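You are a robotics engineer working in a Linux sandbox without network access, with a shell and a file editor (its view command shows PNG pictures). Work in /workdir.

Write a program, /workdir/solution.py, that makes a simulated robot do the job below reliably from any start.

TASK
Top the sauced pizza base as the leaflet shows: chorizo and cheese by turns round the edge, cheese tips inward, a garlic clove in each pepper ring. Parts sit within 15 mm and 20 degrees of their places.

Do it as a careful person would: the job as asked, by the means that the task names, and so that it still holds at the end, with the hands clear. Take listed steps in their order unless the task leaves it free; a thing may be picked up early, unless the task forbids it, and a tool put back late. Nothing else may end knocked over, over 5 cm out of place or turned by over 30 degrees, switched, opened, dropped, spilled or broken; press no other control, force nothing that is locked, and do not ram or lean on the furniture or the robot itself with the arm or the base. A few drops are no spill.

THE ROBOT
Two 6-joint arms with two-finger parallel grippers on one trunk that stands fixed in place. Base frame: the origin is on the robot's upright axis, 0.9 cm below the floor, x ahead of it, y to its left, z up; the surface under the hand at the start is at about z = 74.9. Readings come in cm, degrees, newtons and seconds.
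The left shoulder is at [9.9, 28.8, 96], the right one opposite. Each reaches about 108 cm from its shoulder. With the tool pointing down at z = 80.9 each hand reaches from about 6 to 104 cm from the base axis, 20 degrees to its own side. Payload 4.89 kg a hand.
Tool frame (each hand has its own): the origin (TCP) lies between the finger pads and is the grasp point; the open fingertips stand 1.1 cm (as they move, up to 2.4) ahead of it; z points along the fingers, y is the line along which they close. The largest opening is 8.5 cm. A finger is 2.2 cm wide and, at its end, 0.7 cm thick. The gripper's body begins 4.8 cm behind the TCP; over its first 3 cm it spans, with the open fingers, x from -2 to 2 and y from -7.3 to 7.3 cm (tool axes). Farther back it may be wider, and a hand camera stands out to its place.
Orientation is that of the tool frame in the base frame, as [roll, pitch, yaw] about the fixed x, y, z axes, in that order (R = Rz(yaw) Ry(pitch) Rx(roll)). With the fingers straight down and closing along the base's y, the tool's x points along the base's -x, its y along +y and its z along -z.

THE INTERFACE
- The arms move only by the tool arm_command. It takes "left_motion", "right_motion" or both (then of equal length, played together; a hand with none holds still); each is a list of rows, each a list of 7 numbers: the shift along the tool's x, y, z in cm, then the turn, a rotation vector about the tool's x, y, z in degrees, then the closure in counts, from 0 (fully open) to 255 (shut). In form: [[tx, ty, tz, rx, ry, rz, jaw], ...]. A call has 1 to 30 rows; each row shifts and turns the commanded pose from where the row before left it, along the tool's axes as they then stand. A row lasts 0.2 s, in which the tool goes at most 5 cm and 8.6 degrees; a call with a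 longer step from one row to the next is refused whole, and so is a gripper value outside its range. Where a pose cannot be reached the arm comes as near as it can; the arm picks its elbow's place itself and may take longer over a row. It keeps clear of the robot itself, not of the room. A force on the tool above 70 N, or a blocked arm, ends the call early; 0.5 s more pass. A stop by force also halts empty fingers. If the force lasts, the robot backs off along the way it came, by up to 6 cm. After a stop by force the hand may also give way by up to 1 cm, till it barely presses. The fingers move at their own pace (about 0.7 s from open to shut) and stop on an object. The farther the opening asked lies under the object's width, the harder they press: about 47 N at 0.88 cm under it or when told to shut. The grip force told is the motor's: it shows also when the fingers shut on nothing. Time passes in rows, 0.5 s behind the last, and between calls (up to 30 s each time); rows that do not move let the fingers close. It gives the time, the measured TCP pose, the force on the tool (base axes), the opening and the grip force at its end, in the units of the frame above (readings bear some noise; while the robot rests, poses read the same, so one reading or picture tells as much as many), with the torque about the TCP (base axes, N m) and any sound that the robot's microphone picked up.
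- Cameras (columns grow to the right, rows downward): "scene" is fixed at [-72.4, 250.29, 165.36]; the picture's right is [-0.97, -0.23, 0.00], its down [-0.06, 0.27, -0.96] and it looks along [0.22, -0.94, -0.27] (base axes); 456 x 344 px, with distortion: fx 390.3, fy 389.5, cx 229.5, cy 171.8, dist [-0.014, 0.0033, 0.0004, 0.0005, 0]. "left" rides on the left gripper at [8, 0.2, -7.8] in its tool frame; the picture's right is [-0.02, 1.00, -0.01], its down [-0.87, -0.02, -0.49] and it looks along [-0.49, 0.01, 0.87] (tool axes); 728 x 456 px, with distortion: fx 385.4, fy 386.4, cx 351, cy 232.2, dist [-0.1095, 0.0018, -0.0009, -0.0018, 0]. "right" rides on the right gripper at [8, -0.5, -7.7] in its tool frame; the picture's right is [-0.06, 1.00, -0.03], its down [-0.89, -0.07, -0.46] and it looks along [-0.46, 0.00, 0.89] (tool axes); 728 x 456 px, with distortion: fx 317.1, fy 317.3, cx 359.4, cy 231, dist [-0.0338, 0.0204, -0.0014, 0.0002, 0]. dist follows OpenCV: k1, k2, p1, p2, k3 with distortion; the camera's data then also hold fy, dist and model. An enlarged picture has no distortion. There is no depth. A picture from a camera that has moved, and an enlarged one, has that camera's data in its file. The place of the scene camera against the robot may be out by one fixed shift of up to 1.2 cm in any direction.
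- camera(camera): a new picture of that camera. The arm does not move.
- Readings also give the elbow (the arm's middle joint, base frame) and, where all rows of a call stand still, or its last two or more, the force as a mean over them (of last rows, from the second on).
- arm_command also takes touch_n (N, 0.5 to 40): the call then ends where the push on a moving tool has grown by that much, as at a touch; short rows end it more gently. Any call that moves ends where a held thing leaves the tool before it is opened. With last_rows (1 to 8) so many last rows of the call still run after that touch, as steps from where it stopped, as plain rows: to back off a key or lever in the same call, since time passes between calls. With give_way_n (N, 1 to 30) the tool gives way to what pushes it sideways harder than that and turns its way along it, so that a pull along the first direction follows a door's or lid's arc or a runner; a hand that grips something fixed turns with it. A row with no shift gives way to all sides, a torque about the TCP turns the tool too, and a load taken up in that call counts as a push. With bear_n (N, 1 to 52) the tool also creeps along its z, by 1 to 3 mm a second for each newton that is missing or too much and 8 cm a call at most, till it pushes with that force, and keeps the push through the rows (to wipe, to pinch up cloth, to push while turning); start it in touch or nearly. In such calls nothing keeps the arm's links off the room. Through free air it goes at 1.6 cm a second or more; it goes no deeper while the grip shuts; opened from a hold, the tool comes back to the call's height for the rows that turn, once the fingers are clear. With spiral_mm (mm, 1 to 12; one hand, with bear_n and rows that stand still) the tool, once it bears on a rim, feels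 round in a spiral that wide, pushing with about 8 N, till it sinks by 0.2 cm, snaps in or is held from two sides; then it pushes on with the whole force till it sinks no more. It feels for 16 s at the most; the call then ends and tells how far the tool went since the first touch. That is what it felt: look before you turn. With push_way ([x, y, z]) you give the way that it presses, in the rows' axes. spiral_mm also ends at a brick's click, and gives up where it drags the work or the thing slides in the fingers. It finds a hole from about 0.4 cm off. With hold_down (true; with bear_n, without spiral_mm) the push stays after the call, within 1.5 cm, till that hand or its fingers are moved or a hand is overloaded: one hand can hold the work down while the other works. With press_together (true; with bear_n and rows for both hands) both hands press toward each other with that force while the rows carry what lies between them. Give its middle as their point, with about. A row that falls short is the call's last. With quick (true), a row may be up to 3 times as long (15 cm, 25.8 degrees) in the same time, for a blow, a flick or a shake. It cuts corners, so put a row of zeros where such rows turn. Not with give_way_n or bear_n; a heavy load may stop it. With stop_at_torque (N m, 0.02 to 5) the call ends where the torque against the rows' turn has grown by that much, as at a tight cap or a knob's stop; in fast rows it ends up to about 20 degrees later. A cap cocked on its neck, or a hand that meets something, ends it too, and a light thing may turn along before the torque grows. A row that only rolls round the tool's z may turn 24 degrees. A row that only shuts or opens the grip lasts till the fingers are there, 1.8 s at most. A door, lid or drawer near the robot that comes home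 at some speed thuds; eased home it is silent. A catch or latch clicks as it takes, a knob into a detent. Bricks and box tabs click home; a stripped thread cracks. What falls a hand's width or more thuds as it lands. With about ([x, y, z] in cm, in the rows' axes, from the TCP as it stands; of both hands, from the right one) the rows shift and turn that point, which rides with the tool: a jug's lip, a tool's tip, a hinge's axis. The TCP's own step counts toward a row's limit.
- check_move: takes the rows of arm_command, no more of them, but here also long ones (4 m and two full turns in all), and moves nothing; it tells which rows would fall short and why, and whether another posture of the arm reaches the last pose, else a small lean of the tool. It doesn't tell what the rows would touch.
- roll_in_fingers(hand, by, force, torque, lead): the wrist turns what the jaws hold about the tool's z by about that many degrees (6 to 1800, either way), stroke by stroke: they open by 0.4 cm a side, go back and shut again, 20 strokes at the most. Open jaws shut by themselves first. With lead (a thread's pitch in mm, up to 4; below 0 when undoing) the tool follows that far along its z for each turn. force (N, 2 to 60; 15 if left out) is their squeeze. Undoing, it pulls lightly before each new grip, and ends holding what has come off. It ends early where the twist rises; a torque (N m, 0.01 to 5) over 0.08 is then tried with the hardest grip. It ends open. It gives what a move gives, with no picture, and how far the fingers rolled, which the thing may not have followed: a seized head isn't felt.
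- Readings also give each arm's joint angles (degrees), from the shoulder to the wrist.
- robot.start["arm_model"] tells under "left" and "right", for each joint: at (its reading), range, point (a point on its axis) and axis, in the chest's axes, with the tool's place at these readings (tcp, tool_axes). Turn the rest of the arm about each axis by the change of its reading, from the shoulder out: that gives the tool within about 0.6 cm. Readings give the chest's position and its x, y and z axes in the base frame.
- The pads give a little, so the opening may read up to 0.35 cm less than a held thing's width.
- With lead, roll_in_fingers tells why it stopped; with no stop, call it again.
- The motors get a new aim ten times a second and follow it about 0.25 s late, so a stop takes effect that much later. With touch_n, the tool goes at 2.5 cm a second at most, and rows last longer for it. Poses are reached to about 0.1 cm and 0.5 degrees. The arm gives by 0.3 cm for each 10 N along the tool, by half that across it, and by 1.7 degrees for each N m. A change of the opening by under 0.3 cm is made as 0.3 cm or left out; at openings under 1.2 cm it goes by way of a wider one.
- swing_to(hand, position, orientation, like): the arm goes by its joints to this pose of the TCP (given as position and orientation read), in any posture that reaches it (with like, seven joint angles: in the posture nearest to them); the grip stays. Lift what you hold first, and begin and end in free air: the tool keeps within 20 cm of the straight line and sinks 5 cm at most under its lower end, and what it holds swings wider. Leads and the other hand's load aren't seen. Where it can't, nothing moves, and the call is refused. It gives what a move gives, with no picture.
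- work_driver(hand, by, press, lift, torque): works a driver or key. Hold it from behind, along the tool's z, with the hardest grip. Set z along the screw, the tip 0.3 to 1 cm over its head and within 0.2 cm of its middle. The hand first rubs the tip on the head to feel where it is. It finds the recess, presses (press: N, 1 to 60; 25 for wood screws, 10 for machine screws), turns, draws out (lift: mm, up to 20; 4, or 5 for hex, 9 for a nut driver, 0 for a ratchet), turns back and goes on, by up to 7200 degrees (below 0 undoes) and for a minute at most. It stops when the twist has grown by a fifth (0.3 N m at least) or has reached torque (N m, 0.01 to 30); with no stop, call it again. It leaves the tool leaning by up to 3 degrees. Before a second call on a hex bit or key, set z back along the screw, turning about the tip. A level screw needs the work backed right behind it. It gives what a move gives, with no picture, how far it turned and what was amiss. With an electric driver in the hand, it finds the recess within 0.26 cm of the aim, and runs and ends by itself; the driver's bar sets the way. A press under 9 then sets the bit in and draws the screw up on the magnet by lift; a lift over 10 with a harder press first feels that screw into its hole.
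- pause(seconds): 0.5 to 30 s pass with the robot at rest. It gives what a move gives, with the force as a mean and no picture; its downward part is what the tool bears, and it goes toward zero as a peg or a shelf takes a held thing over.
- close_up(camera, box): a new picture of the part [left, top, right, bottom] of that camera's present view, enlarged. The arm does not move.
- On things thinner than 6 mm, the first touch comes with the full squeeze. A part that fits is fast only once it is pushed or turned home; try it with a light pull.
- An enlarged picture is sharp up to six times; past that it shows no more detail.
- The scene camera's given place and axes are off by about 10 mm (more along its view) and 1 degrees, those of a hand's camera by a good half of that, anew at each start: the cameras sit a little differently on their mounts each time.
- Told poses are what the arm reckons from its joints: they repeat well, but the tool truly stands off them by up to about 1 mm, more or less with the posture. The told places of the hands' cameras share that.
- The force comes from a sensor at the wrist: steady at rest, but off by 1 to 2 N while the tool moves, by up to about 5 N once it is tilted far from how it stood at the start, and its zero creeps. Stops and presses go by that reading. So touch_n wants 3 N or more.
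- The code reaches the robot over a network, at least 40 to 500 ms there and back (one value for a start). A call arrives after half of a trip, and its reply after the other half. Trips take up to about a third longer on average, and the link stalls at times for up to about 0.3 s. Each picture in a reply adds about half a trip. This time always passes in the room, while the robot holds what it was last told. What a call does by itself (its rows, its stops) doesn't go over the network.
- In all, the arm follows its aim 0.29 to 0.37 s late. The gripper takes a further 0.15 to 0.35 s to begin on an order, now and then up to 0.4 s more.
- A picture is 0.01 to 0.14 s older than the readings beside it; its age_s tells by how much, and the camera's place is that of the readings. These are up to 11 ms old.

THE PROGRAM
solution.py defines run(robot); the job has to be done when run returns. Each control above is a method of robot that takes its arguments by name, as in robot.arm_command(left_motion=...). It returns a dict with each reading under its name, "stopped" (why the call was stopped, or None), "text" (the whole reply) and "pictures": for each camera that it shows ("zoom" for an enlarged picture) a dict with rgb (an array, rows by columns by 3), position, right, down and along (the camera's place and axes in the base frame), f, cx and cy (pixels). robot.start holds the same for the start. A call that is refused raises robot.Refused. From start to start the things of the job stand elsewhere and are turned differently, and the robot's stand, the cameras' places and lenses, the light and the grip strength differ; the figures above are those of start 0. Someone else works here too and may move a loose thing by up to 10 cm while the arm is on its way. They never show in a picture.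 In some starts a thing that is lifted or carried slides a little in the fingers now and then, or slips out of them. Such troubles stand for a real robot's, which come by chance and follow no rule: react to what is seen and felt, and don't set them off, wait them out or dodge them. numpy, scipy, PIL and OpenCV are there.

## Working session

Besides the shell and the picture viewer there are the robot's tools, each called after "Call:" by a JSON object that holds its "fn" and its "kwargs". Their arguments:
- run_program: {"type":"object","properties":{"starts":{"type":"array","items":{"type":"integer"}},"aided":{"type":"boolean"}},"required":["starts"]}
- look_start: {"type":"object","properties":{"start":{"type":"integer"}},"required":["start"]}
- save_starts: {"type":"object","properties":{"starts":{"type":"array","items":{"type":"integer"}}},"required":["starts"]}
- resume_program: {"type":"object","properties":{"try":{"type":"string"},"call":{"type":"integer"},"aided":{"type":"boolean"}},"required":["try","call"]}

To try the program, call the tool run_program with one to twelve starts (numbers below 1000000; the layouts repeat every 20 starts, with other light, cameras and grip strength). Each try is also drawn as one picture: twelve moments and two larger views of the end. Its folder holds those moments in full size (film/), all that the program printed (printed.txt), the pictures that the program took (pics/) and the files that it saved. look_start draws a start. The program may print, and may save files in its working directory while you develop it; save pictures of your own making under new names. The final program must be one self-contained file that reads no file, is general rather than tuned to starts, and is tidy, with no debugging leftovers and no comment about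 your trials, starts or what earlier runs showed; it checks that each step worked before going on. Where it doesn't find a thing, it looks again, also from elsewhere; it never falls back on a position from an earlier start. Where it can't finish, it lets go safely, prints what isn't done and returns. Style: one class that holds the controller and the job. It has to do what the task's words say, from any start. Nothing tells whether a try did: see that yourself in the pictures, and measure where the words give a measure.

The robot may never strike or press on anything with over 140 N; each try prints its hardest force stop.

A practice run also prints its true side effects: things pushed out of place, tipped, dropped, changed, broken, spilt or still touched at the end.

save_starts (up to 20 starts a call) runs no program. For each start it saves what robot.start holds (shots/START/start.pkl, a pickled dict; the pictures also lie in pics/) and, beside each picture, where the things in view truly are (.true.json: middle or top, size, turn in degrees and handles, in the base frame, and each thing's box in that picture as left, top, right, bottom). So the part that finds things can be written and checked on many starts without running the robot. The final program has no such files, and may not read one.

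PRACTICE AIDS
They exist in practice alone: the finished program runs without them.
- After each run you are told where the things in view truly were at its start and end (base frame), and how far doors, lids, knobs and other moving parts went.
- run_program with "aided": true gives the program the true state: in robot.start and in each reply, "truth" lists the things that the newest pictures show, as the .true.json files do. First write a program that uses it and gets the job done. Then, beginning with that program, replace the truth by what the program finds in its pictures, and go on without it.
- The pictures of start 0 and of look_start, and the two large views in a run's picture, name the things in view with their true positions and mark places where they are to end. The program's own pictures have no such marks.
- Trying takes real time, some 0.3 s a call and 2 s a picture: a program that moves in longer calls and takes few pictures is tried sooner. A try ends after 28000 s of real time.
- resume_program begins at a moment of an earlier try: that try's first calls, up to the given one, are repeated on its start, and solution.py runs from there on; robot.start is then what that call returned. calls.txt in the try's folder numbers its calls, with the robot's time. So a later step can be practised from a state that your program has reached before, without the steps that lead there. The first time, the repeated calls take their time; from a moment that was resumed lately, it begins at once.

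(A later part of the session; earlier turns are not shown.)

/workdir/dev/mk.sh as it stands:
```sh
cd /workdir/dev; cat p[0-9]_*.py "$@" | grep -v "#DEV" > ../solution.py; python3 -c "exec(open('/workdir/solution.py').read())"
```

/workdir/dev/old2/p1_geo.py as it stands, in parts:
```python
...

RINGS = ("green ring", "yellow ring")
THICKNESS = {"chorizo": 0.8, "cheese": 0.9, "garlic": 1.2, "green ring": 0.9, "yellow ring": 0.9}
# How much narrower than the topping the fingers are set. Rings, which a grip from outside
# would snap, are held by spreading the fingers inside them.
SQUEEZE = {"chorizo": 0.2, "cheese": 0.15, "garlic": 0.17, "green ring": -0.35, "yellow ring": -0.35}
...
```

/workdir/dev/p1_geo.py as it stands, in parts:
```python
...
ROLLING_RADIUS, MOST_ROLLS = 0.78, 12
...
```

```bash
cd /workdir; cat dev/p4_job.py; grep -n "CLOVE_FACES" dev/p*.py
```

```text
    def fit(self, guess, views, search):
        return fit_topping(guess, views, self.pizza, self.ground, search)

    def examine(self, guess):
        """Measure a topping and its loose neighbours from near by; None where it isn't there."""
        hand = max(SIDE, key=lambda hand: SIDE[hand] * guess.centre[1] + 16 * (hand not in self.parked))
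        views = self.look_twice(hand, guess.centre)
        if not views:
            return None
        for index, other in enumerate(self.loose):
            if all(sample(view, body_points(other, self.pizza.scale)[None])[1].all() for view in views):
                self.loose[index] = self.fit(other, views, "thorough")
        piece = self.fit(guess, views, "thorough")
        taken = any(overlap(piece, other, self.pizza.scale) for other in self.laid())
        return piece if piece.score > SURE and not taken else None

    def still_there(self, hand, piece):
        """Whether a topping lies as measured; a doubt that a second measuring has settled doesn't count."""
        if any(matches(piece, earlier, 0.25) for earlier in self.doubted):
            return True
        seen = self.fit(piece, [self.look(hand, piece.centre)], "level")
        if seen.score > SEEN and matches(seen, piece, 0.45):
            return True
        self.doubted.append(piece)
        return False

    # ------------------------------------------------------------ picking and placing

    def rate_hold(self, hand, pose, width):
        """The cost of holding something at this tool pose, and the free room beside the fingers."""
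        lean = tilt(pose[1])
        if lean > 55 or not (self.reaches(hand, *pose) and self.reaches(hand, *above(pose))):
            return np.inf, 0
        cost = (lean / 14) ** 2 + 0.03 * self.posture(hand, *pose).roll
        for room, price in ROOM_COSTS:
            depth = self.hand_intrusion(hand, pose, width + room, room / 2)
            if depth < 0:
                return cost + price, room
        return (cost + 120 + 100 * depth if depth < 1.3 else np.inf), room

    def plan(self, piece, goals):
        """The cheapest hand and grasp that take the topping to one of the goals, or None."""
        best, lowest = None, np.inf
        for grasp, hand in product(grasps(piece.kind, self.pizza.scale), SIDE):
            if grasp.cost >= lowest:
                break
            pick = (piece.centre + piece.axes @ grasp.position, piece.axes @ grasp.axes)
            cost, pick_room = self.rate_hold(hand, pick, grasp.width)
            cost += grasp.cost + 5 * (hand in self.parked) + max(0, -15 - SIDE[hand] * piece.centre[1])
            cost += 40 * sum(apart(position, pick[0]) < 2 and abs(axes[:, 1] @ pick[1][:, 1]) > 0.93
                             for position, axes in self.failed_grasps)
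            for goal in goals:
                if cost + goal.cost < lowest and goal.grip in (None, grasp.angle):
                    put = (goal.centre + goal.axes @ grasp.position, goal.axes @ grasp.axes)
                    put_cost, put_room = self.rate_hold(hand, put, grasp.width)
                    if cost + goal.cost + put_cost < lowest:
                        lowest = cost + goal.cost + put_cost
                        best = SimpleNamespace(hand=hand, grasp=grasp, goal=goal, cost=lowest,
                                               pick=pick, pick_room=pick_room, put=put, put_room=put_room)
        return best

    def misses(self, piece):
        return sum(apart(position, piece.centre) < 2.5 for position, _ in self.failed_grasps)

    def holds(self, plan):
        """Whether the hand has the topping: a firm one by feel, a soft one also by sight."""
        hand, grasp, kind = plan.hand, plan.grasp, plan.goal.kind
        felt = self.reading[f"{hand}_grasp_force"] > (0.55 if kind in FIRM else 1.0)
        if felt or kind in FIRM:
            return felt
        position, axes = self.pose(hand)
        axes = axes @ grasp.axes.T
        held = topping(kind, position - axes @ grasp.position, axes)
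        return self.fit(held, [self.look(hand, held.centre, 3.5)], "level").score > SEEN

    def grip(self, piece, plan):
        """Close the fingers gently, a little tighter after each miss; on a firm topping, till they feel it."""
        hand = plan.hand
        self.set_gap(hand, plan.grasp.width - SQUEEZE[piece.kind] * (1 + 0.2 * min(self.misses(piece), 2)))
        for _ in range(8):
            if piece.kind in FIRM and self.reading[f"{hand}_grasp_force"] < 1.2:
                self.set_gap(hand, self.reading[f"{hand}_finger_gap"] - 0.08, run_up=0.4)

    def pick_up(self, piece, plan):
        """Take the topping and lift it; False where it has moved or the grasp missed."""
        hand, room = plan.hand, max(plan.pick_room, 0.45) + 0.05 * (self.misses(piece) % 2)
        self.gap[hand] = loose_gap(plan.grasp, room + 1.0)
        if self.travel(hand, above(plan.pick)):
            if not self.still_there(hand, piece):
                return False
            self.set_gap(hand, loose_gap(plan.grasp, room))
            if self.lower(hand, plan.pick) < 0.3:
                self.grip(piece, plan)
                self.holding = plan
            self.lift(hand)
            if self.holding and self.holds(plan):
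                return True
            if self.holding:
                self.put_down(plan, plan.pick, room)
        self.failed_grasps.append(plan.pick)
        return False

    def let_go(self, room):
        self.set_gap(self.holding.hand, loose_gap(self.holding.grasp, np.clip(0.6 * room, 0.25, 0.7)))
        self.holding = None

    def put_down(self, plan, pose, room):
        """Lower what the hand holds to the pose, or onto what stops it earlier, and let go."""
        hand = plan.hand
        if self.lower(hand, pose) > 0.1:
            position, axes = self.pose(hand)
            self.follow(hand, [(position + 0.1 * UP, axes)] * 2)
        self.let_go(room)
        self.lift(hand)

    def carry(self, plan, pose):
        """Bring what the hand holds over the pose; False where it slipped out or didn't get there."""
        for _ in range(3):
            if self.travel(plan.hand, above(pose)):
                return True
            if not self.holds(plan):
                self.let_go(1.0)
                break
        return False

    def overturned(self, piece):
        return piece.roll != 0 and self.rolls < MOST_ROLLS

    def roll_over(self, piece):
        """Roll a clove from its side onto its proper face under the fingertips; False where it has no room."""
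        scale, gap = self.pizza.scale, 0.3
        foot = np.r_[piece.centre[:2], height_at(self.ground, piece.centre)]
        way = np.sign(piece.roll) * heading(bearing(piece.axes[:, 0]) + 90)
        arc = way * ROLLING_RADIUS * scale * np.radians(abs(piece.roll))
        height = scale * np.ptp(CLOVE @ turn((piece.roll, 0, 0))[2])
        start = foot + UP * (height + 0.2 + fingertip(gap)) - arc / 2
        if np.ptp(height_at(self.relief, foot + arc / 2 + np.linspace(0, 3, 7)[:, None, None] * COMPASS)) > 0.1:
            return False
        for hand, twin in product(sorted(SIDE, key=self.parked.__contains__), (0, 180)):
            axes = tool_axes(wrap(bearing(way), 180) + twin)
            first, last = (start, axes), (start + 2 * arc, axes)
            if all(self.rate_hold(hand, pose, gap)[0] < 30 for pose in (first, last)):
                self.gap[hand] = gap
                if self.travel(hand, above(first)) and self.lower(hand, first) < 0.4:
                    self.follow(hand, [self.pose(hand)] * 10, bear_n=4)
                    here = self.pose(hand)
                    self.follow(hand, self.line(hand, here, (here[0] + 2 * arc, axes), 0.11), bear_n=4)
                    piece.centre = piece.centre + arc
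                self.lift(hand)
                return True
        return False

    # ------------------------------------------------------------ the job

    def as_drawn(self, place, inset=0.0, spin=0):
        """The place's topping as the leaflet has it, but set in toward the middle and turned by so much."""
        yaw = self.pizza.yaw + place.angle
        offset = (place.radius - inset) * heading(yaw) + UP * THICKNESS[place.kind] / 2
        return topping(place.kind, self.pizza.centre + self.pizza.scale * offset, turn(UP * (yaw + spin)),
                       place=place, cost=0, grip=CROSSWISE if place.kind == "garlic" else None)

    def goal(self, place, spin):
        """Where to lay the place's topping; a clove goes in the middle of its ring."""
        goal = self.as_drawn(place, INSET[place.kind], spin)
        for ring in self.places:
            if place.kind == "garlic" and ring.kind in RINGS and ring.angle == place.angle and ring.piece:
                goal.centre = np.r_[ring.piece.centre[:2], goal.centre[2] + CLOVE_DROP]
        return goal

    def open_places(self, kind):
        return [place for place in self.places if place.kind == kind and not place.piece]

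    def plan_tipping(self, piece, spot):
        """A plan to take a clove that lies upside down by its ends and lay it on its side there, or None."""
        mirrored = topping(piece.kind, piece.centre - 2 * CLOVE_BEND * piece.axes[:, 1], piece.axes)
        tipping = turn((-68, 0, 0))
        plan = self.plan(mirrored, [topping(piece.kind, spot + 1.5 * UP, turn(UP * yaw) @ tipping,
                                            place=None, cost=0, grip=LENGTHWISE) for yaw in range(0, 360, 60)])
        if plan is None or plan.pick_room < 0.3:
            return None
        plan.goal.axes = plan.goal.axes @ tipping.T
        return plan

    def plan_transfer(self, piece):
        """A plan to lay the topping in an open place, or on a free spot from where that is easier."""
        kind = piece.kind
        goals = [self.goal(place, spin) for place in self.open_places(kind) for spin in range(0, 360, SYMMETRY[kind])]
        direct = None if self.overturned(piece) else self.plan(piece, goals)
        spot = self.free_spot(self.spots_before_pan())
        if spot is None or direct and direct.cost < REGRASP_COST + 15:
            return direct
        flipped = self.overturned(piece) and upside_down(piece)
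        tipping = flipped and self.plan_tipping(piece, spot)
        if tipping:
            return tipping
        rests = []
        for yaw in range(0, SYMMETRY[kind], 60):
            rest = topping(kind, spot + UP * THICKNESS[kind] * self.pizza.scale / 2, turn(UP * yaw),
                           piece.roll, place=None, grip=None)
            onward = self.plan_tipping(rest, spot) if flipped else self.plan(rest, goals)
            if onward:
                rest.cost = REGRASP_COST + onward.cost
                rests.append(rest)
        return self.plan(piece, rests + ([direct.goal] if direct else []))

    def book(self, piece):
        """Enter a topping in the open place that it fills; False where it fills none."""
        for place in self.open_places(piece.kind):
            if matches(piece, self.as_drawn(place), PLACE_TOLERANCE) and not self.overturned(piece):
                place.piece = piece
                return True
        return False

    def check_topping(self, guess, views):
        """See how a topping lies, and book it to its place or with the loose ones; False where it is gone."""
        piece = self.fit(guess, views, "level")
        if piece.score < SURE or not self.book(piece):
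            piece = self.examine(piece if piece.score > SURE else guess)
            if piece and not self.book(piece):
                self.loose.append(piece)
        self.map_table()
        return piece is not None

    def deliver(self, piece, plan):
        """Lay what the hand holds at its goal, or back if the base has moved; False where it got lost."""
        hand, goal, radius = plan.hand, plan.goal, SAUCE_RADIUS * self.pizza.scale
        if self.carry(plan, plan.put) and (
                not goal.place or sauce_in_place(self.look(hand), self.pizza.centre, radius, 0.7)):
            self.put_down(plan, plan.put, plan.put_room)
            self.set_gap(hand, loose_gap(plan.grasp, 3.0))
            return self.check_topping(goal, [self.look(hand, goal.centre)])
        if self.holding and self.carry(plan, plan.pick):
            self.put_down(plan, plan.pick, plan.pick_room)
            self.loose.append(piece)
            self.inspect()
            return True
        if self.holding:
            raise RuntimeError("the arm is blocked")
        return False

    def transfer(self, piece):
        """Take a topping toward its place; whatever goes wrong, the model shows what is left to do."""
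        self.map_table()
        self.rolls += self.overturned(piece)
        if self.overturned(piece) and not upside_down(piece) and self.roll_over(piece):
            self.loose.append(piece)
            return
        plan = self.plan_transfer(piece)
        if plan is None:
            self.failed_grasps.append((piece.centre, np.zeros((3, 3))))
        if plan is None or not self.pick_up(piece, plan):
            self.loose.append(piece)
        elif not self.deliver(piece, plan):
            self.failed_grasps.append(plan.pick)
            self.inspect()
            self.search()

    def search(self):
        """Look the whole table over again, from other places than the last time."""
        self.searches += 1
        self.take_stock(self.sweep(SWEEP_SHIFTS[self.searches % len(SWEEP_SHIFTS)]))

    def next_topping(self, kind):
        """Take a topping of this kind off the list of loose ones and measure it; None if none is left."""
        def rank(piece):
            on_pan = piece.score > SURE and apart(piece.centre, self.pizza.centre) < PAN_RADIUS * self.pizza.scale
            return piece.score + on_pan - 0.05 * self.misses(piece)

        def could_be(piece):
            return piece.kind == kind or piece.score < SURE and {piece.kind, kind} == {"cheese", "garlic"}

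        for _ in range(4):
            guess = max(filter(could_be, self.loose), key=rank, default=None)
            if guess is None:
                break
            self.loose = [piece for piece in self.loose if piece is not guess]
            piece = self.examine(topping(kind, guess.centre, guess.axes))
            if piece:
                return piece
            self.mistaken.append(guess)
            if guess.score > 1.5 * SURE:
                break
        return None

    def lay(self, kind):
        """Fill the places of one of the leaflet's steps."""
        fruitless = 0
        for _ in range(16 + 3 * len(self.open_places(kind))):
            if not self.open_places(kind) or fruitless > len(SWEEP_SHIFTS):
                break
            piece = self.next_topping(kind)
            fruitless = 0 if piece else fruitless + 1
            if piece is None:
                self.search()
            elif not self.book(piece):
                self.transfer(piece)
            self.map_table()

    def inspect(self):
        """Measure the base and all that lies on it again."""
        views = self.locate_pizza()
        for place in self.places:
            if place.piece:
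                piece, place.piece = place.piece, None
                self.check_topping(piece, views)

    def work(self):
        for hand in SIDE:
            self.park(hand)
        self.survey()
        self.read_leaflet()
        self.locate_pizza()
        for kind in self.order + 2 * self.order:
            if self.open_places(kind):
                self.lay(kind)
                self.inspect()

    def finish(self):
        """Set down what is still held, clear the hands and tell what isn't done."""
        if self.holding:
            position, axes = self.pose(self.holding.hand)
            self.put_down(self.holding, (np.r_[position[:2], self.table + 2], axes), 1.0)
        for hand in SIDE:
            self.park(hand)
        missing = [place.kind for place in self.places if not place.piece]
        if missing or not self.places:
            print("Not done; still to be laid:", ", ".join(missing) or "all toppings")
        else:
            print("The pizza is topped as the leaflet shows.")


def run(robot):
    topper = PizzaTopper(robot)
    try:
        topper.work()
    except (RuntimeError, robot.Refused) as trouble:
        print("Stopped:", trouble)
    topper.finish()
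dev/p2_vision.py:294:CLOVE_FACES = {0: 0, 83: -16, 90: 19, 110: 23, -174: -10, -107: 0, -75: 0}
dev/p2_vision.py:573:    rolls = CLOVE_FACES if clove and len(views) > 1 and search != "quick" else [guess.roll]
dev/p2_vision.py:574:    results = [settle([np.r_[place, yaw + extra, lean[:2], roll, CLOVE_FACES[roll]]
```

```bash
cd /workdir; cat dev/p1_geo.py
```

```text
"""Top a sauced pizza base as its leaflet shows.

Lengths are in cm, angles in degrees and forces in newtons, all in the robot's base frame.
The toppings' shapes are given for a sauce disc of radius SAUCE_RADIUS and scale with it.
"""
from functools import lru_cache, partial
from itertools import combinations, product
from types import SimpleNamespace

import cv2
import numpy as np
from scipy.ndimage import gaussian_filter, gaussian_filter1d
from scipy.optimize import least_squares
from scipy.spatial import ConvexHull
from scipy.spatial.transform import Rotation

SIDE = {"left": 1, "right": -1}
UP = np.array([0.0, 0.0, 1.0])
COMPASS = np.array([(np.cos(angle), np.sin(angle), 0.0) for angle in np.arange(8) * np.pi / 4])
FINGERS_DOWN = np.diag([-1.0, 1.0, -1.0])
WORK_AREA = (24.0, -72.0, 122.0, 72.0)
RELIEF_DENSITY = 8
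NOMINAL_TABLE = 74.9
WIDE_OPEN = 8.5
FREE_SIGHT = np.array([-np.sin(0.3), 0.0, np.cos(0.3)])
JOINT_SHELL = 7.0 * Rotation.create_group("I").apply([0.6, 0.0, 0.8])

SAUCE_RADIUS = 13.0
SAUCE_HEIGHT = 1.27
PAN_RADIUS = 15.0
CRUST_HEIGHT = 1.5
PAN_PROFILE = ((13.2, SAUCE_HEIGHT), (14.0, SAUCE_HEIGHT + CRUST_HEIGHT), (14.5, 3.35), (PAN_RADIUS, 3.35))
BOARD_HEIGHT = 1.2
# The leaflet, in units of its width: (right, up the sheet) from the middle of its lower edge.
LEAFLET_SLOPE = 60.0
LEAFLET_LENGTH = 0.73
LEAFLET_DISCS = np.array([(-0.36, 0.46), (-0.12, 0.46), (0.12, 0.46), (0.36, 0.46),
                          (-0.36, 0.151), (-0.12, 0.146), (0.12, 0.174), (0.36, 0.164)])
LEAFLET_DISC_SIZES = np.array([(0.095, 0.078)] * 7 + [(0.095, 0.095)])
LEAFLET_ICONS = np.array([(-0.041, 0.612), (0.199, 0.612), (0.439, 0.612), (-0.281, 0.302), (-0.041, 0.302)])
INNER_CIRCLE, OUTER_CIRCLE = 4.67, 10.4

RINGS, FIRM = ("green ring", "yellow ring"), ("cheese", "garlic")
THICKNESS = {"chorizo": 0.8, "cheese": 0.9, "garlic": 1.2, "green ring": 0.9, "yellow ring": 0.9}
# How much narrower than the topping the fingers are set at first; a millimetre more would dent it.
# Rings, which a grip from outside would snap, are held by spreading the fingers inside them.
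SQUEEZE = {"chorizo": 0.065, "cheese": -0.02, "garlic": -0.02, "green ring": -0.35, "yellow ring": -0.35}
# How high the fingertips stand over what the topping lies on, the best choice first.
GRIP_HEIGHTS = {"chorizo": (0.18, 0.42), "cheese": (0.18, 0.42), "garlic": (0.2, 0.35),
                "green ring": (0.36,), "yellow ring": (0.36,)}
# Laying these a little toward the middle leaves room for the fingers at the cheese's ends.
INSET = {"chorizo": 0.0, "cheese": 0.3, "garlic": 0.25, "green ring": 0.25, "yellow ring": 0.25}
# A clove is let go this far over the sauce, so that the thick part of the fingers stays out of its ring.
CLOVE_DROP = 0.14
SYMMETRY = {"chorizo": 15, "cheese": 360, "garlic": 360, "green ring": 90, "yellow ring": 90}
PLACE_TOLERANCE, TURN_TOLERANCE = 1.0, 14.0
SEEN, SURE = 0.2, 0.3
HOVER = 4.5
PAD_WIDTH, PAD_THICKNESS = 2.2, 0.725

# Ways to hold a topping: (closing direction, point between the pads' middles, cost) in its own frame.
CROSSWISE, LENGTHWISE, CLOVE_BEND = 90, 2, 0.24
RING_GRIPS = [(angle, (0, 0), 0) for angle in (45, 135)] + [(angle, (0, 0), 6) for angle in (9, 81, 99, 171)]
GRIPS = {"chorizo": [(angle, (0, 0), 0) for angle in range(0, 180, 15)],
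         "cheese": [(0, (0, 0), 0)] + [(angle, (1.6, 0), 60) for angle in (90, 75, 105)],
         "garlic": [(CROSSWISE + angle, (-0.1, 0), 1.4 * abs(angle)) for angle in (0, -15, 15, -30, 30)]
         + [(LENGTHWISE, (0, CLOVE_BEND), 50)],
         "green ring": RING_GRIPS, "yellow ring": RING_GRIPS}
# Free room beside the closed fingers, and what it costs to have no more than that.
ROOM_COSTS = ((1.3, 0), (0.9, 2), (0.65, 5), (0.45, 11), (0.3, 24), (0.15, 50))
REGRASP_COST = 35
ROLLING_RADIUS, MOST_ROLLS = 0.78, 12


# Camera places for the left hand; the right hand's are mirrored.
SWEEP = ((36, 40, 10, 0), (58, 42, 9, 0), (79, 44, 15, 3), (68, 24, 30, 14), (58, 16, 10, 0), (36, 12, 10, 0))
SWEEP_SHIFTS = ((0, 0, 0), (4, -6, -3), (-4, 7, -6))
CALIBRATION_VIEWS = (((-24, 4, 29), -30), ((-2, 22, 30), 60), ((-6, -18, 32), -110),
                     ((-12, 20, 30), -120), ((-14, -16, 30), 50), ((3, 4, 25), -20))


# ---------------------------------------------------------------- geometry

def unit(vectors):
    return vectors / np.linalg.norm(vectors, axis=-1, keepdims=True)


def heading(angle):
    """Level unit vectors at these angles from the x axis."""
    angle = np.radians(angle)
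    return np.stack([np.cos(angle), np.sin(angle), np.zeros_like(angle)], axis=-1)


def bearing(vector):
    return np.degrees(np.arctan2(vector[..., 1], vector[..., 0]))


def wrap(angle, period=360.0):
    return (angle + period / 2) % period - period / 2


def turn(rotation_vector):
    return Rotation.from_rotvec(rotation_vector, degrees=True).as_matrix()


def swing(start, end):
    """Rotation vector of the shortest turn from one direction to another."""
    axis = np.cross(start, end)
    sine = np.linalg.norm(axis)
    return axis / max(sine, 1e-12) * np.degrees(np.arctan2(sine, np.dot(start, end)))


def tilt(axes):
    """How far a frame's z axis is off the vertical."""
    return np.degrees(np.arccos(min(abs(axes[2, 2]), 1.0)))


def apart(first, second):
    """Distance as seen from above."""
    return np.linalg.norm(np.asarray(first)[..., :2] - np.asarray(second)[..., :2], axis=-1)


def level_grid(area, z, density):
    """Points of a level plane; rows run along y and columns along x."""
    x, y = np.meshgrid(area[0] + np.arange(round((area[2] - area[0]) * density)) / density,
                       area[1] + np.arange(round((area[3] - area[1]) * density)) / density)
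    return np.dstack([x, y, np.full_like(x, z)]).astype(np.float32)


def height_at(relief, points):
    """The heights that a map of the work area gives under these points."""
    cells = np.round((points[..., :2] - WORK_AREA[:2]) * RELIEF_DENSITY).astype(int)
    cells = np.clip(cells, 0, np.array(relief.shape[::-1]) - 1)
    return relief[cells[..., 1], cells[..., 0]]


def climb(score, starts, spread, rounds=10, count=40, shrink=0.8):
    """Raise score(rows of parameters) from each start by a narrowing random search.

    Returns the results and their scores, the best first.
    """
    noise = np.random.default_rng(0)
    best = np.array(starts, float, ndmin=2)
    rows, size = np.arange(len(best))[:, None], best.shape[1]
    blend = best
    for step in range(rounds):
        trials = blend[:, None] + noise.normal(size=(len(best), count, size)) * spread * shrink ** step
        trials[:, 0], trials[:, 1] = best, blend
        scores = score(trials.reshape(-1, size)).reshape(len(best), count)
        leaders = trials[rows, np.argsort(-scores, axis=1)[:, :count // 8]]
        best, blend = leaders[:, 0], leaders.mean(axis=1)
    order = np.argsort(-scores.max(axis=1))
    return best[order], scores.max(axis=1)[order]


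def closure(gap):
    return float(255 * (1 - np.clip(gap / WIDE_OPEN, 0, 1)))


def fingertip(gap):
    """How far the fingertips stand ahead of the TCP; their links swing on an arc."""
    return np.sqrt(5.75 ** 2 - (gap / 2 - 0.57) ** 2) - 3.3


def finger_boxes(gap):
    """Fingertips, pads, links and knuckles as boxes (low corner, high corner) in the tool frame."""
    tip, boxes = fingertip(gap), []
    for side in (-1, 1):
        for half_width, inner, outer, top, bottom in ((PAD_WIDTH / 2, 0.0, PAD_THICKNESS, 0.6, 0.0),
                                                      (PAD_WIDTH / 2, 0.0, PAD_THICKNESS + 0.3, 3.9, 0.6),
                                                      (1.4, 0.7, 1.5, 3.9, 1.8),
                                                      (2.0, 0.0, 3.1, 8.0, 3.7)):
            low, high = sorted((side * (gap / 2 + inner), side * (gap / 2 + outer)))
            boxes.append(((-half_width, low, tip - top), (half_width, high, tip - bottom)))
    return boxes


def box_points(low, high, spacing):
    """Points all over the faces of a box."""
    lines = [np.linspace(a, b, int(np.ceil((b - a) / spacing)) + 1) for a, b in zip(low, high)]
    points = np.stack(np.meshgrid(*lines), axis=-1).reshape(-1, 3)
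    return points[(np.isclose(points, low) | np.isclose(points, high)).any(axis=1)]


@lru_cache(maxsize=256)
def hand_points(gap, margin):
    """The hand's outside in the tool frame, widened sideways by the margin."""
    palm, flange = ((-2.8, -6.8, -11.0), (2.8, 6.8, -6.0)), ((-4.5, -4.5, -20.0), (4.5, 4.5, -10.0))
    camera = ((4.0, -3.0, -13.5), (10.8, 3.0, -7.5))
    wider = np.array([margin, margin, 0.0])
    boxes = zip(finger_boxes(gap) + [palm, flange, camera], [0.3, 0.3, 0.7, 1.0] * 2 + [2.0] * 3)
    return np.vstack([box_points(low - wider, high + wider, spacing) for (low, high), spacing in boxes])


def tool_axes(yaw, lean=(0.0, 0.0, 0.0)):
    """The tool turned about the vertical and then leant by a level rotation vector."""
    return turn(lean) @ turn(UP * yaw) @ FINGERS_DOWN


def above(pose):
    """The pose from which the hand comes down to this one, square to its closing direction."""
    position, axes = pose
    return position + HOVER * unit(UP - axes[2, 1] * axes[:, 1]), axes


# ---------------------------------------------------------------- cameras

def make_view(pictures, camera, hand, fingers):
    """A picture with its camera; `told` keeps the camera's place before calibration."""
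    picture = pictures[camera]
    eye = np.array(picture["position"], float)
    axes = np.array([picture["right"], picture["down"], picture["along"]], float)
    return SimpleNamespace(
        camera=camera, hand=hand, eye=eye, axes=axes, told=(eye, axes),
        rgb=np.ascontiguousarray(picture["rgb"], np.float32),
        focal=np.array([picture["f"], picture.get("fy", picture["f"])]),
        centre=np.array([picture["cx"], picture["cy"]]),
        dist=np.array(picture.get("dist", np.zeros(5)), float),
        fingers=fingers, clear=np.ones(picture["rgb"].shape[:2], np.uint8))


def remounted(view, error):
    """The view with the shift and turn of the camera on its mount taken into account."""
    eye, axes = view.told
    return SimpleNamespace(**{**vars(view), "eye": eye + error[:3] @ axes,
                              "axes": turn(error[3:]) @ axes})


def project(view, points):
    local = (points - view.eye) @ view.axes.T
    flat = np.clip(local[..., :2] / np.maximum(local[..., 2:], 1e-3), -1.5, 1.5)
    x, y = flat[..., 0], flat[..., 1]
    k1, k2, p1, p2, k3 = view.dist
    square = x * x + y * y
    capped = np.minimum(square, 2.5)
    radial = 1 + capped * (k1 + capped * (k2 + capped * k3))
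    bent = np.stack([x * radial + 2 * p1 * x * y + p2 * (square + 2 * x * x),
                     y * radial + 2 * p2 * x * y + p1 * (square + 2 * y * y)], axis=-1)
    return bent * view.focal + view.centre


def cast(eye, directions, z):
    """Where rays from the eye meet the level z."""
    return eye + directions * (z - eye[2]) / directions[..., 2:]


def sample(view, points):
    """The colours seen at a grid of points, and whether each point is in clear view."""
    pixels = project(view, points).astype(np.float32)
    colours = cv2.remap(view.rgb, pixels, None, cv2.INTER_LINEAR,
                        borderMode=cv2.BORDER_REPLICATE)
    ahead = unit(points - view.eye) @ view.axes[2] > 0.58
    return colours, (cv2.remap(view.clear, pixels, None, cv2.INTER_NEAREST) > 0) & ahead


def hide(view, corners, margin):
    """Mark the part of the view that a convex body with these corners covers."""
    corners = np.asarray(corners, float)
    shares = np.linspace(0, 0.5, 4)[:, None, None, None]
    points = (corners[:, None] * shares + corners[None] * (1 - shares)).reshape(-1, 3)
    points = points[(points - view.eye) @ view.axes[2] > 0.5]
    if len(points) > 2:
        hull = cv2.convexHull(project(view, points).astype(np.int32))
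        cv2.fillConvexPoly(view.clear, hull, 0)
        cv2.polylines(view.clear, [hull], True, 0, int(2 * np.radians(margin) * view.focal[0]) + 1)


def log_colour(colours):
    """Differences of this depend little on the light and on the camera's colour cast."""
    return np.log(colours + np.float32(15))
```

```bash
cd /workdir/dev; cat t33.py | head -60; sed -n 535,600p p2_vision.py
```

```text
from off import *
run,i=sys.argv[1].split(':'); i=int(i)
s=restore('/workdir/runs/'+run); s.map_table(); k=s.pizza.scale
f=[f for f in s.fits if i in f[1] and f[3].kind=='garlic'][-1]; p=f[3]; V=[s.view(s.log[j]) for j in f[1]]
tr=[t for t in s.log[i]['truth'] if 'garlic' in t['name'] and apart(t['centre'],p.centre)<2]; print(tr)
st=list(zip(*[line_maps(v,p.centre,(.14,.07,.03)) for v in V]))
def sc(maps,P): 
    ax=np.float32(pose_axes(P)); return np.mean([clove_support(k,P,ax,*e) for e in maps],axis=0)
R=[]
for roll in range(-180,180,20):
    P=[np.r_[p.centre,yawof(p)+e,0,0,roll,0] for e in (0,180)]
    for maps,sh in zip(st,(1,.6,.25)): P,S=climb(partial(sc,maps),P,np.r_[.2,.2,.2,10,0,0,3,8]*sh,14,shrink=.87)
    R.append((S[0],P[0])); print(roll,'%.2f'%S[0],P[0])
b=max(R,key=lambda r:r[0])[1]; q=topping('garlic',b[:3],pose_axes(b[None])[0])
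ims=[]
for v in V:
    c=project(v,p.centre); h=int(2.2*v.focal[0]/np.linalg.norm(v.eye-p.centre))
    ims+=[cv2.getRectSubPix(v.rgb.astype(np.uint8),(2*h,2*h),tuple(map(float,c))),draw(v,p,k,2.2),draw(v,q,k,2.2)]
save('t.png',sheet([cv2.resize(x,(400,400),interpolation=cv2.INTER_CUBIC) for x in ims],3,400,400))


def fit_topping(guess, views, pizza, ground, search):
    """Refine a topping's pose against its edges in the views.

    The search is "quick", "thorough", or "level", which keeps the height and the tilt.
    How far a clove has rolled off its proper face is given apart from its axes; it takes two views to tell.
    """
    kind, scale, clove = guess.kind, pizza.scale, guess.kind == "garlic"
    rise = EDGE_HEIGHT[kind] * scale
    top = guess.centre + guess.axes[:, 2] * rise
    levels = height_at(ground, guess.centre + 0.8 * COMPASS) + THICKNESS[kind] * scale / 2 + rise
    contrast = CONTRAST[kind][int(apart(top, pizza.centre) < SAUCE_RADIUS * scale)]
    make_maps, support = (line_maps, clove_support) if clove else (slope_maps, partial(slice_support, kind, contrast))
    stages = list(zip(*[make_maps(view, top, (0.1,) if search == "quick" else (0.14, 0.07, 0.03)) for view in views]))
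    spread = np.r_[0.2, 0.2, 0.3, 10, (4, 4) if clove else (9, 9), 0, 0]
    slant = swing(UP, guess.axes[:, 2])
    yaw = bearing(turn(-slant) @ guess.axes[:, 0])
    if search == "level":
        spread[[2, 4, 5]] = 0
        stances = [(top + shift, slant) for shift in [0, *(0.45 * COMPASS[::2])]]
    else:
        stances = [(top, slant), (np.r_[top[:2], levels.max()], np.zeros(3))]

    def plausible(maps, poses):
        axes = np.float32(pose_axes(poses))
        return (np.mean([support(scale, poses, axes, *edges) for edges in maps], axis=0)
                - 0.0008 * np.minimum(np.hypot(poses[:, 4], poses[:, 5]), 40 if clove else 10)
                - 0.3 * np.maximum(levels.min() - 0.2 - poses[:, 2], 0)
                - 0.08 * (clove and len(views) == 1) * (abs(wrap(poses[:, 3] - yaw)) > 30))

    def settle(poses):
        for maps, keep, share in zip(stages, (None, 8, 4), (1, 0.6, 0.25)):
            distinct = [pose for index, pose in enumerate(poses)
                        if not any((abs(pose - other) <= spread * 0.6).all() for other in poses[:index])]
            poses, scores = climb(partial(plausible, maps), distinct[:keep], spread * share, 12, shrink=0.87)
        return scores[0], poses[0]

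    rolls = CLOVE_FACES if clove and len(views) > 1 and search != "quick" else [guess.roll]
    results = [settle([np.r_[place, yaw + extra, lean[:2], roll, CLOVE_FACES[roll]]
                       for (place, lean), extra in product(stances, YAW_STARTS[kind])]) for roll in rolls]
    if search == "thorough" and (not clove or SEEN < max(score for score, _ in results) < 1.2 * SURE):
        first = results[0][1]
        results.append(settle([
            np.r_[first[:2] + shift * np.cross(axis, UP)[:2], levels.min() + angle / 60,
                  first[3] + extra, angle * axis[:2], 0, 0]
            for angle, axis, shift, extra in product((24, 44), COMPASS, (-0.2, 0.2), YAW_STARTS[kind])]))
    score, pose = max(results, key=lambda result: result[0] + 0.04 * (result[1][6] == 0))
    level = levels[abs(levels - pose[2]).argmin()]
    if np.hypot(*pose[4:6]) < (15 if clove else 9) and abs(pose[2] - level) < 0.33:
        pose[[2, 4, 5]] = level, 0, 0
    axes, unrolled = pose_axes(np.array([pose, np.r_[pose[:6], 0, 0]]))
    piece = topping(kind, pose[:3] - axes[:, 2] * rise, axes, roll=round(pose[6]))
    piece.raw, piece.all = score, results  #DEV
    piece.score, piece.axes = score * likeness(piece, views, scale, 0.003 if clove else 0.07), unrolled
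    return piece


def topping(kind, centre, axes, roll=0, **more):
    return SimpleNamespace(kind=kind, centre=centre, axes=axes, roll=roll, **more)


def upside_down(piece):
    return abs(piece.roll) > 140
```

```bash
cd /workdir/dev; (timeout 280 python3 t33.py 036_start5301:86 2>&1 | cut -c1-200 | head -30) ; (timeout 280 python3 t33.py 036_start5201:81 2>&1 | cut -c1-200 | head -30)
```

```text
[{'name': 'garlic clove', 'centre': [53.8, -23.9, 74.3], 'size': [2.6, 1.5, 1.2], 'yaw': 132.0, 'tilt': 117, 'foot_top_z': [73.2, 75.5]}]
-180 0.34 [  53.79  -23.96   74.34  128.45    0.      0.   -176.84   -2.66]
-160 0.33 [  53.8   -23.95   74.38  126.51    0.      0.   -157.04   -0.56]
-140 0.27 [  53.81  -23.94   74.39  126.6     0.      0.   -143.86    0.95]
-120 0.26 [  54.13  -24.27   74.27  314.98    0.      0.   -116.51    7.87]
-100 0.24 [  54.12  -24.27   74.36  318.5     0.      0.   -106.74   11.79]
-80 0.22 [ 53.96 -24.15  74.27 137.7    0.     0.   -73.45  -8.63]
-60 0.25 [ 54.06 -24.29  74.09 316.42   0.     0.   -57.75   3.39]
-40 0.23 [ 53.96 -24.04  74.09 133.95   0.     0.   -44.7    0.37]
-20 0.26 [ 53.92 -24.09  74.31 305.87   0.     0.   -16.16  -7.51]
0 0.23 [ 53.96 -24.11  74.23 307.04   0.     0.     0.36  -8.2 ]
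20 0.24 [ 53.92 -24.14  74.36 311.18   0.     0.    24.66   3.03]
40 0.24 [ 53.96 -24.09  74.2  307.76   0.     0.    38.82  -4.78]
60 0.27 [ 53.98 -24.16  74.31 312.78   0.     0.    61.3   -6.16]
80 0.29 [ 53.92 -23.9   74.37 130.03   0.     0.    87.33  -8.21]
100 0.31 [ 53.81 -23.95  74.31 129.21   0.     0.   106.48  -8.55]
120 0.40 [ 53.8  -23.95  74.35 130.45   0.     0.   120.12  -9.79]
140 0.41 [ 53.79 -23.98  74.38 131.98   0.     0.   137.6   -9.26]
160 0.29 [ 53.79 -23.93  74.29 127.03   0.     0.   162.73   4.36]
[{'name': 'garlic clove', 'centre': [53.8, -24.1, 74.3], 'size': [2.6, 1.5, 1.2], 'yaw': 131.0, 'tilt': 117, 'foot_top_z': [73.2, 75.5]}]
-180 0.32 [  53.81  -24.14   74.3   125.11    0.      0.   -177.36    2.5 ]
-160 0.30 [  53.83  -24.17   74.43  127.15    0.      0.   -153.3    -1.55]
-140 0.27 [  53.83  -24.1    74.31  122.53    0.      0.   -142.57    0.81]
-120 0.23 [  53.86  -24.07   74.54  125.02    0.      0.   -126.22    4.45]
-100 0.20 [  54.15  -24.41   74.32  309.95    0.      0.   -103.69    8.97]
-80 0.22 [ 54.04 -24.18  74.63 125.32   0.     0.   -76.56 -23.41]
-60 0.21 [ 53.81 -24.07  74.65 308.8    0.     0.   -60.24 -12.37]
-40 0.22 [ 53.82 -24.12  74.47 309.33   0.     0.   -42.14  -8.51]
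-20 0.22 [ 53.97 -24.37  74.39 310.79   0.     0.   -13.71   1.95]
0 0.23 [ 53.96 -24.3   74.33 307.04   0.     0.    -1.58 -13.84]
20 0.22 [ 53.92 -24.25  74.46 306.12   0.     0.    21.8  -16.91]
40 0.21 [ 53.85 -24.15  74.27 310.02   0.     0.    38.91 -11.03]
60 0.23 [ 53.94 -24.25  74.39 306.11   0.     0.    58.15 -22.66]
80 0.26 [ 53.9  -24.09  74.39 130.22   0.     0.    89.23  -9.36]
100 0.28 [ 53.84 -24.15  74.36 127.83   0.     0.   106.35  -6.94]
120 0.37 [ 53.81 -24.15  74.35 129.53   0.     0.   121.6  -10.41]
140 0.37 [ 53.8  -24.19  74.42 130.75   0.     0.   137.28  -9.91]
160 0.26 [ 53.83 -24.13  74.28 125.77   0.     0.   162.88   4.45]
```

```bash
cd /workdir/dev; mkdir -p old5; cp p[1-4]_*.py old5/
python3 - <<'E'
import re
s=open('p2_vision.py').read()
s=s.replace("CLOVE_FACES = {0: 0, 83: -16, 90: 19, 110: 23, -174: -10, -107: 0, -75: 0}","CLOVE_FACES = {0: 0, 83: -16, 90: 19, 110: 23, 120: -10, -174: -10, -107: 0, -75: 0}")
open('p2_vision.py','w').write(s)
s=open('p1_geo.py').read()
s=s.replace('''RINGS, FIRM = ("green ring", "yellow ring"), ("cheese", "garlic")
''','''RINGS = ("green ring", "yellow ring")
# The toppings that the fingers can feel, and the least force with which they are held.
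FIRM = {"cheese": 1.2, "garlic": 2.0}
''')
s=s.replace('''ROLLING_RADIUS, MOST_ROLLS = 0.78, 12


# Camera''','''ROLLING_RADIUS, MOST_ROLLS = 0.78, 12

# Camera''')
open('p1_geo.py','w').write(s)
s=open('p4_job.py').read()
s=s.replace('''self.reading[f"{hand}_grasp_force"] < 1.2:''','''self.reading[f"{hand}_grasp_force"] < FIRM[piece.kind]:''')
open('p4_job.py','w').write(s)
E
grep -n "FIRM" p*.py devlog.py; sh mk.sh devlog.py; cat t36.py | head -40; timeout 570 python3 t36.py 2>&1 | tail -15 | cut -c1-220
```

```text
p1_geo.py:45:FIRM = {"cheese": 1.2, "garlic": 2.0}
p4_job.py:69:        felt = self.reading[f"{hand}_grasp_force"] > (0.55 if kind in FIRM else 1.0)
p4_job.py:70:        if felt or kind in FIRM:
p4_job.py:82:            if piece.kind in FIRM and self.reading[f"{hand}_grasp_force"] < FIRM[piece.kind]:
from off import *
def one(d):
    s=restore(d); out=[]
    if s.pizza is None: return out
    s.places=[]; s.loose=[]; s.map_table()
    for g,idx,search,p in s.fits:
        if g.kind!='garlic' or len(idx)<2: continue
        V=[s.view(s.log[j]) for j in idx]
        q=fit_topping(topping('garlic',g.centre,g.axes),V,s.pizza,s.ground,search)
        tr=[t for t in s.log[idx[-1]]['truth'] if 'garlic' in t['name'] and apart(t['centre'],q.centre)<1.2]
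        out.append((d[-13:],idx,round(q.score,2),(q.roll,),np.array([r[0] for r in q.all]),tr[0]['tilt'] if tr else None,search))
    return out
R=sum(pmap(one,sorted(glob.glob('/workdir/runs/%s_*'%sys.argv[1]))),[])
for mode in ('thorough','level'):
    flat=[r for r in R if r[5] is not None and r[5]<6 and r[6]==mode]
    print(mode,len(flat),'flat; min score',min(r[2] for r in flat),'margins',np.sort([r[4][0]-r[4][1:].max() for r in flat])[:12])
    print(' others',np.sort([r[2] for r in R if r[5] is None and r[6]==mode and r[3][0]])[::-1][:12])
seen=set()
for r in R:
    if r[5] is not None and (r[5]>5 or r[3][0]!=0) and (r[0],r[5],r[3]) not in seen: print(*r); seen.add((r[0],r[5],r[3]))
Traceback (most recent call last):
  File "/workdir/dev/t36.py", line 13, in <module>
    R=sum(pmap(one,sorted(glob.glob('/workdir/runs/%s_*'%sys.argv[1]))),[])
                                                         ~~~~~~~~^^^
IndexError: list index out of range
```

```bash
cd /workdir/dev; timeout 575 python3 t36.py 036 2>&1 | tail -40 | cut -c1-220
```

```text
thorough 53 flat; min score 0.4 margins [0.03 0.04 0.05 0.05 0.05 0.06 0.06 0.07 0.07 0.07 0.07 0.07]
 others []
level 109 flat; min score 0.49 margins [0.04 0.04 0.05 0.05 0.05 0.05 0.06 0.06 0.06 0.06 0.06 0.06]
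 others []
/036_start101 [70, 71] 0.51 (-174,) [0.32 0.28 0.31 0.33 0.39 0.51 0.25 0.25] 168 thorough
/036_start101 [80, 81] 0.41 (83,) [0.21 0.42 0.3  0.28 0.26 0.21 0.32 0.24] 83 thorough
/036_start161 [92, 93] 0.37 (83,) [0.24 0.38 0.34 0.37 0.32 0.28 0.36 0.33] 83 thorough
/036_start181 [70, 71] 0.41 (0,) [0.41 0.26 0.27 0.3  0.28 0.33 0.22 0.3 ] 31 thorough
/036_start181 [70, 71] 0.42 (83,) [0.25 0.43 0.37 0.37 0.35 0.33 0.38 0.36] 83 thorough
/036_start181 [103, 104] 0.41 (-174,) [0.33 0.24 0.28 0.39 0.38 0.41 0.28 0.21] 157 thorough
036_start5001 [70, 71] 0.49 (110,) [0.31 0.35 0.46 0.49 0.35 0.33 0.26 0.32] 108 thorough
036_start5101 [65, 66] 0.42 (-174,) [0.26 0.32 0.26 0.26 0.39 0.42 0.22 0.22] 168 thorough
036_start5101 [88, 89] 0.38 (83,) [0.27 0.39 0.32 0.29 0.29 0.23 0.32 0.27] 83 thorough
036_start5201 [65, 66] 0.4 (-174,) [0.24 0.3  0.26 0.28 0.4  0.41 0.26 0.23] 168 thorough
036_start5201 [80, 81] 0.36 (120,) [0.23 0.27 0.23 0.25 0.37 0.3  0.21 0.21] 117 thorough
036_start5201 [126, 127] 0.36 (83,) [0.14 0.37 0.24 0.14 0.15 0.2  0.24 0.16] 83 thorough
036_start5241 [70, 71] 0.38 (-174,) [0.22 0.23 0.24 0.22 0.25 0.39 0.23 0.25] 38 thorough
036_start5241 [70, 71] 0.45 (90,) [0.29 0.37 0.46 0.44 0.34 0.33 0.3  0.32] 96 thorough
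036_start5241 [76, 77] 0.44 (0,) [0.44 0.29 0.24 0.26 0.25 0.38 0.26 0.29] 38 thorough
036_start5281 [65, 66] 0.48 (90,) [0.3  0.42 0.48 0.43 0.35 0.28 0.41 0.41] 84 thorough
036_start5301 [70, 71] 0.44 (-174,) [0.33 0.36 0.31 0.34 0.41 0.44 0.29 0.28] 168 thorough
036_start5301 [85, 86] 0.38 (120,) [0.24 0.28 0.24 0.27 0.39 0.33 0.23 0.22] 117 thorough
```

```bash
cd /workdir/dev; sh mk.sh; grep -n "truth\|DEV\|open(" ../solution.py | head; wc ../solution.py
```

```text
 1682 10267 86004 ../solution.py
```

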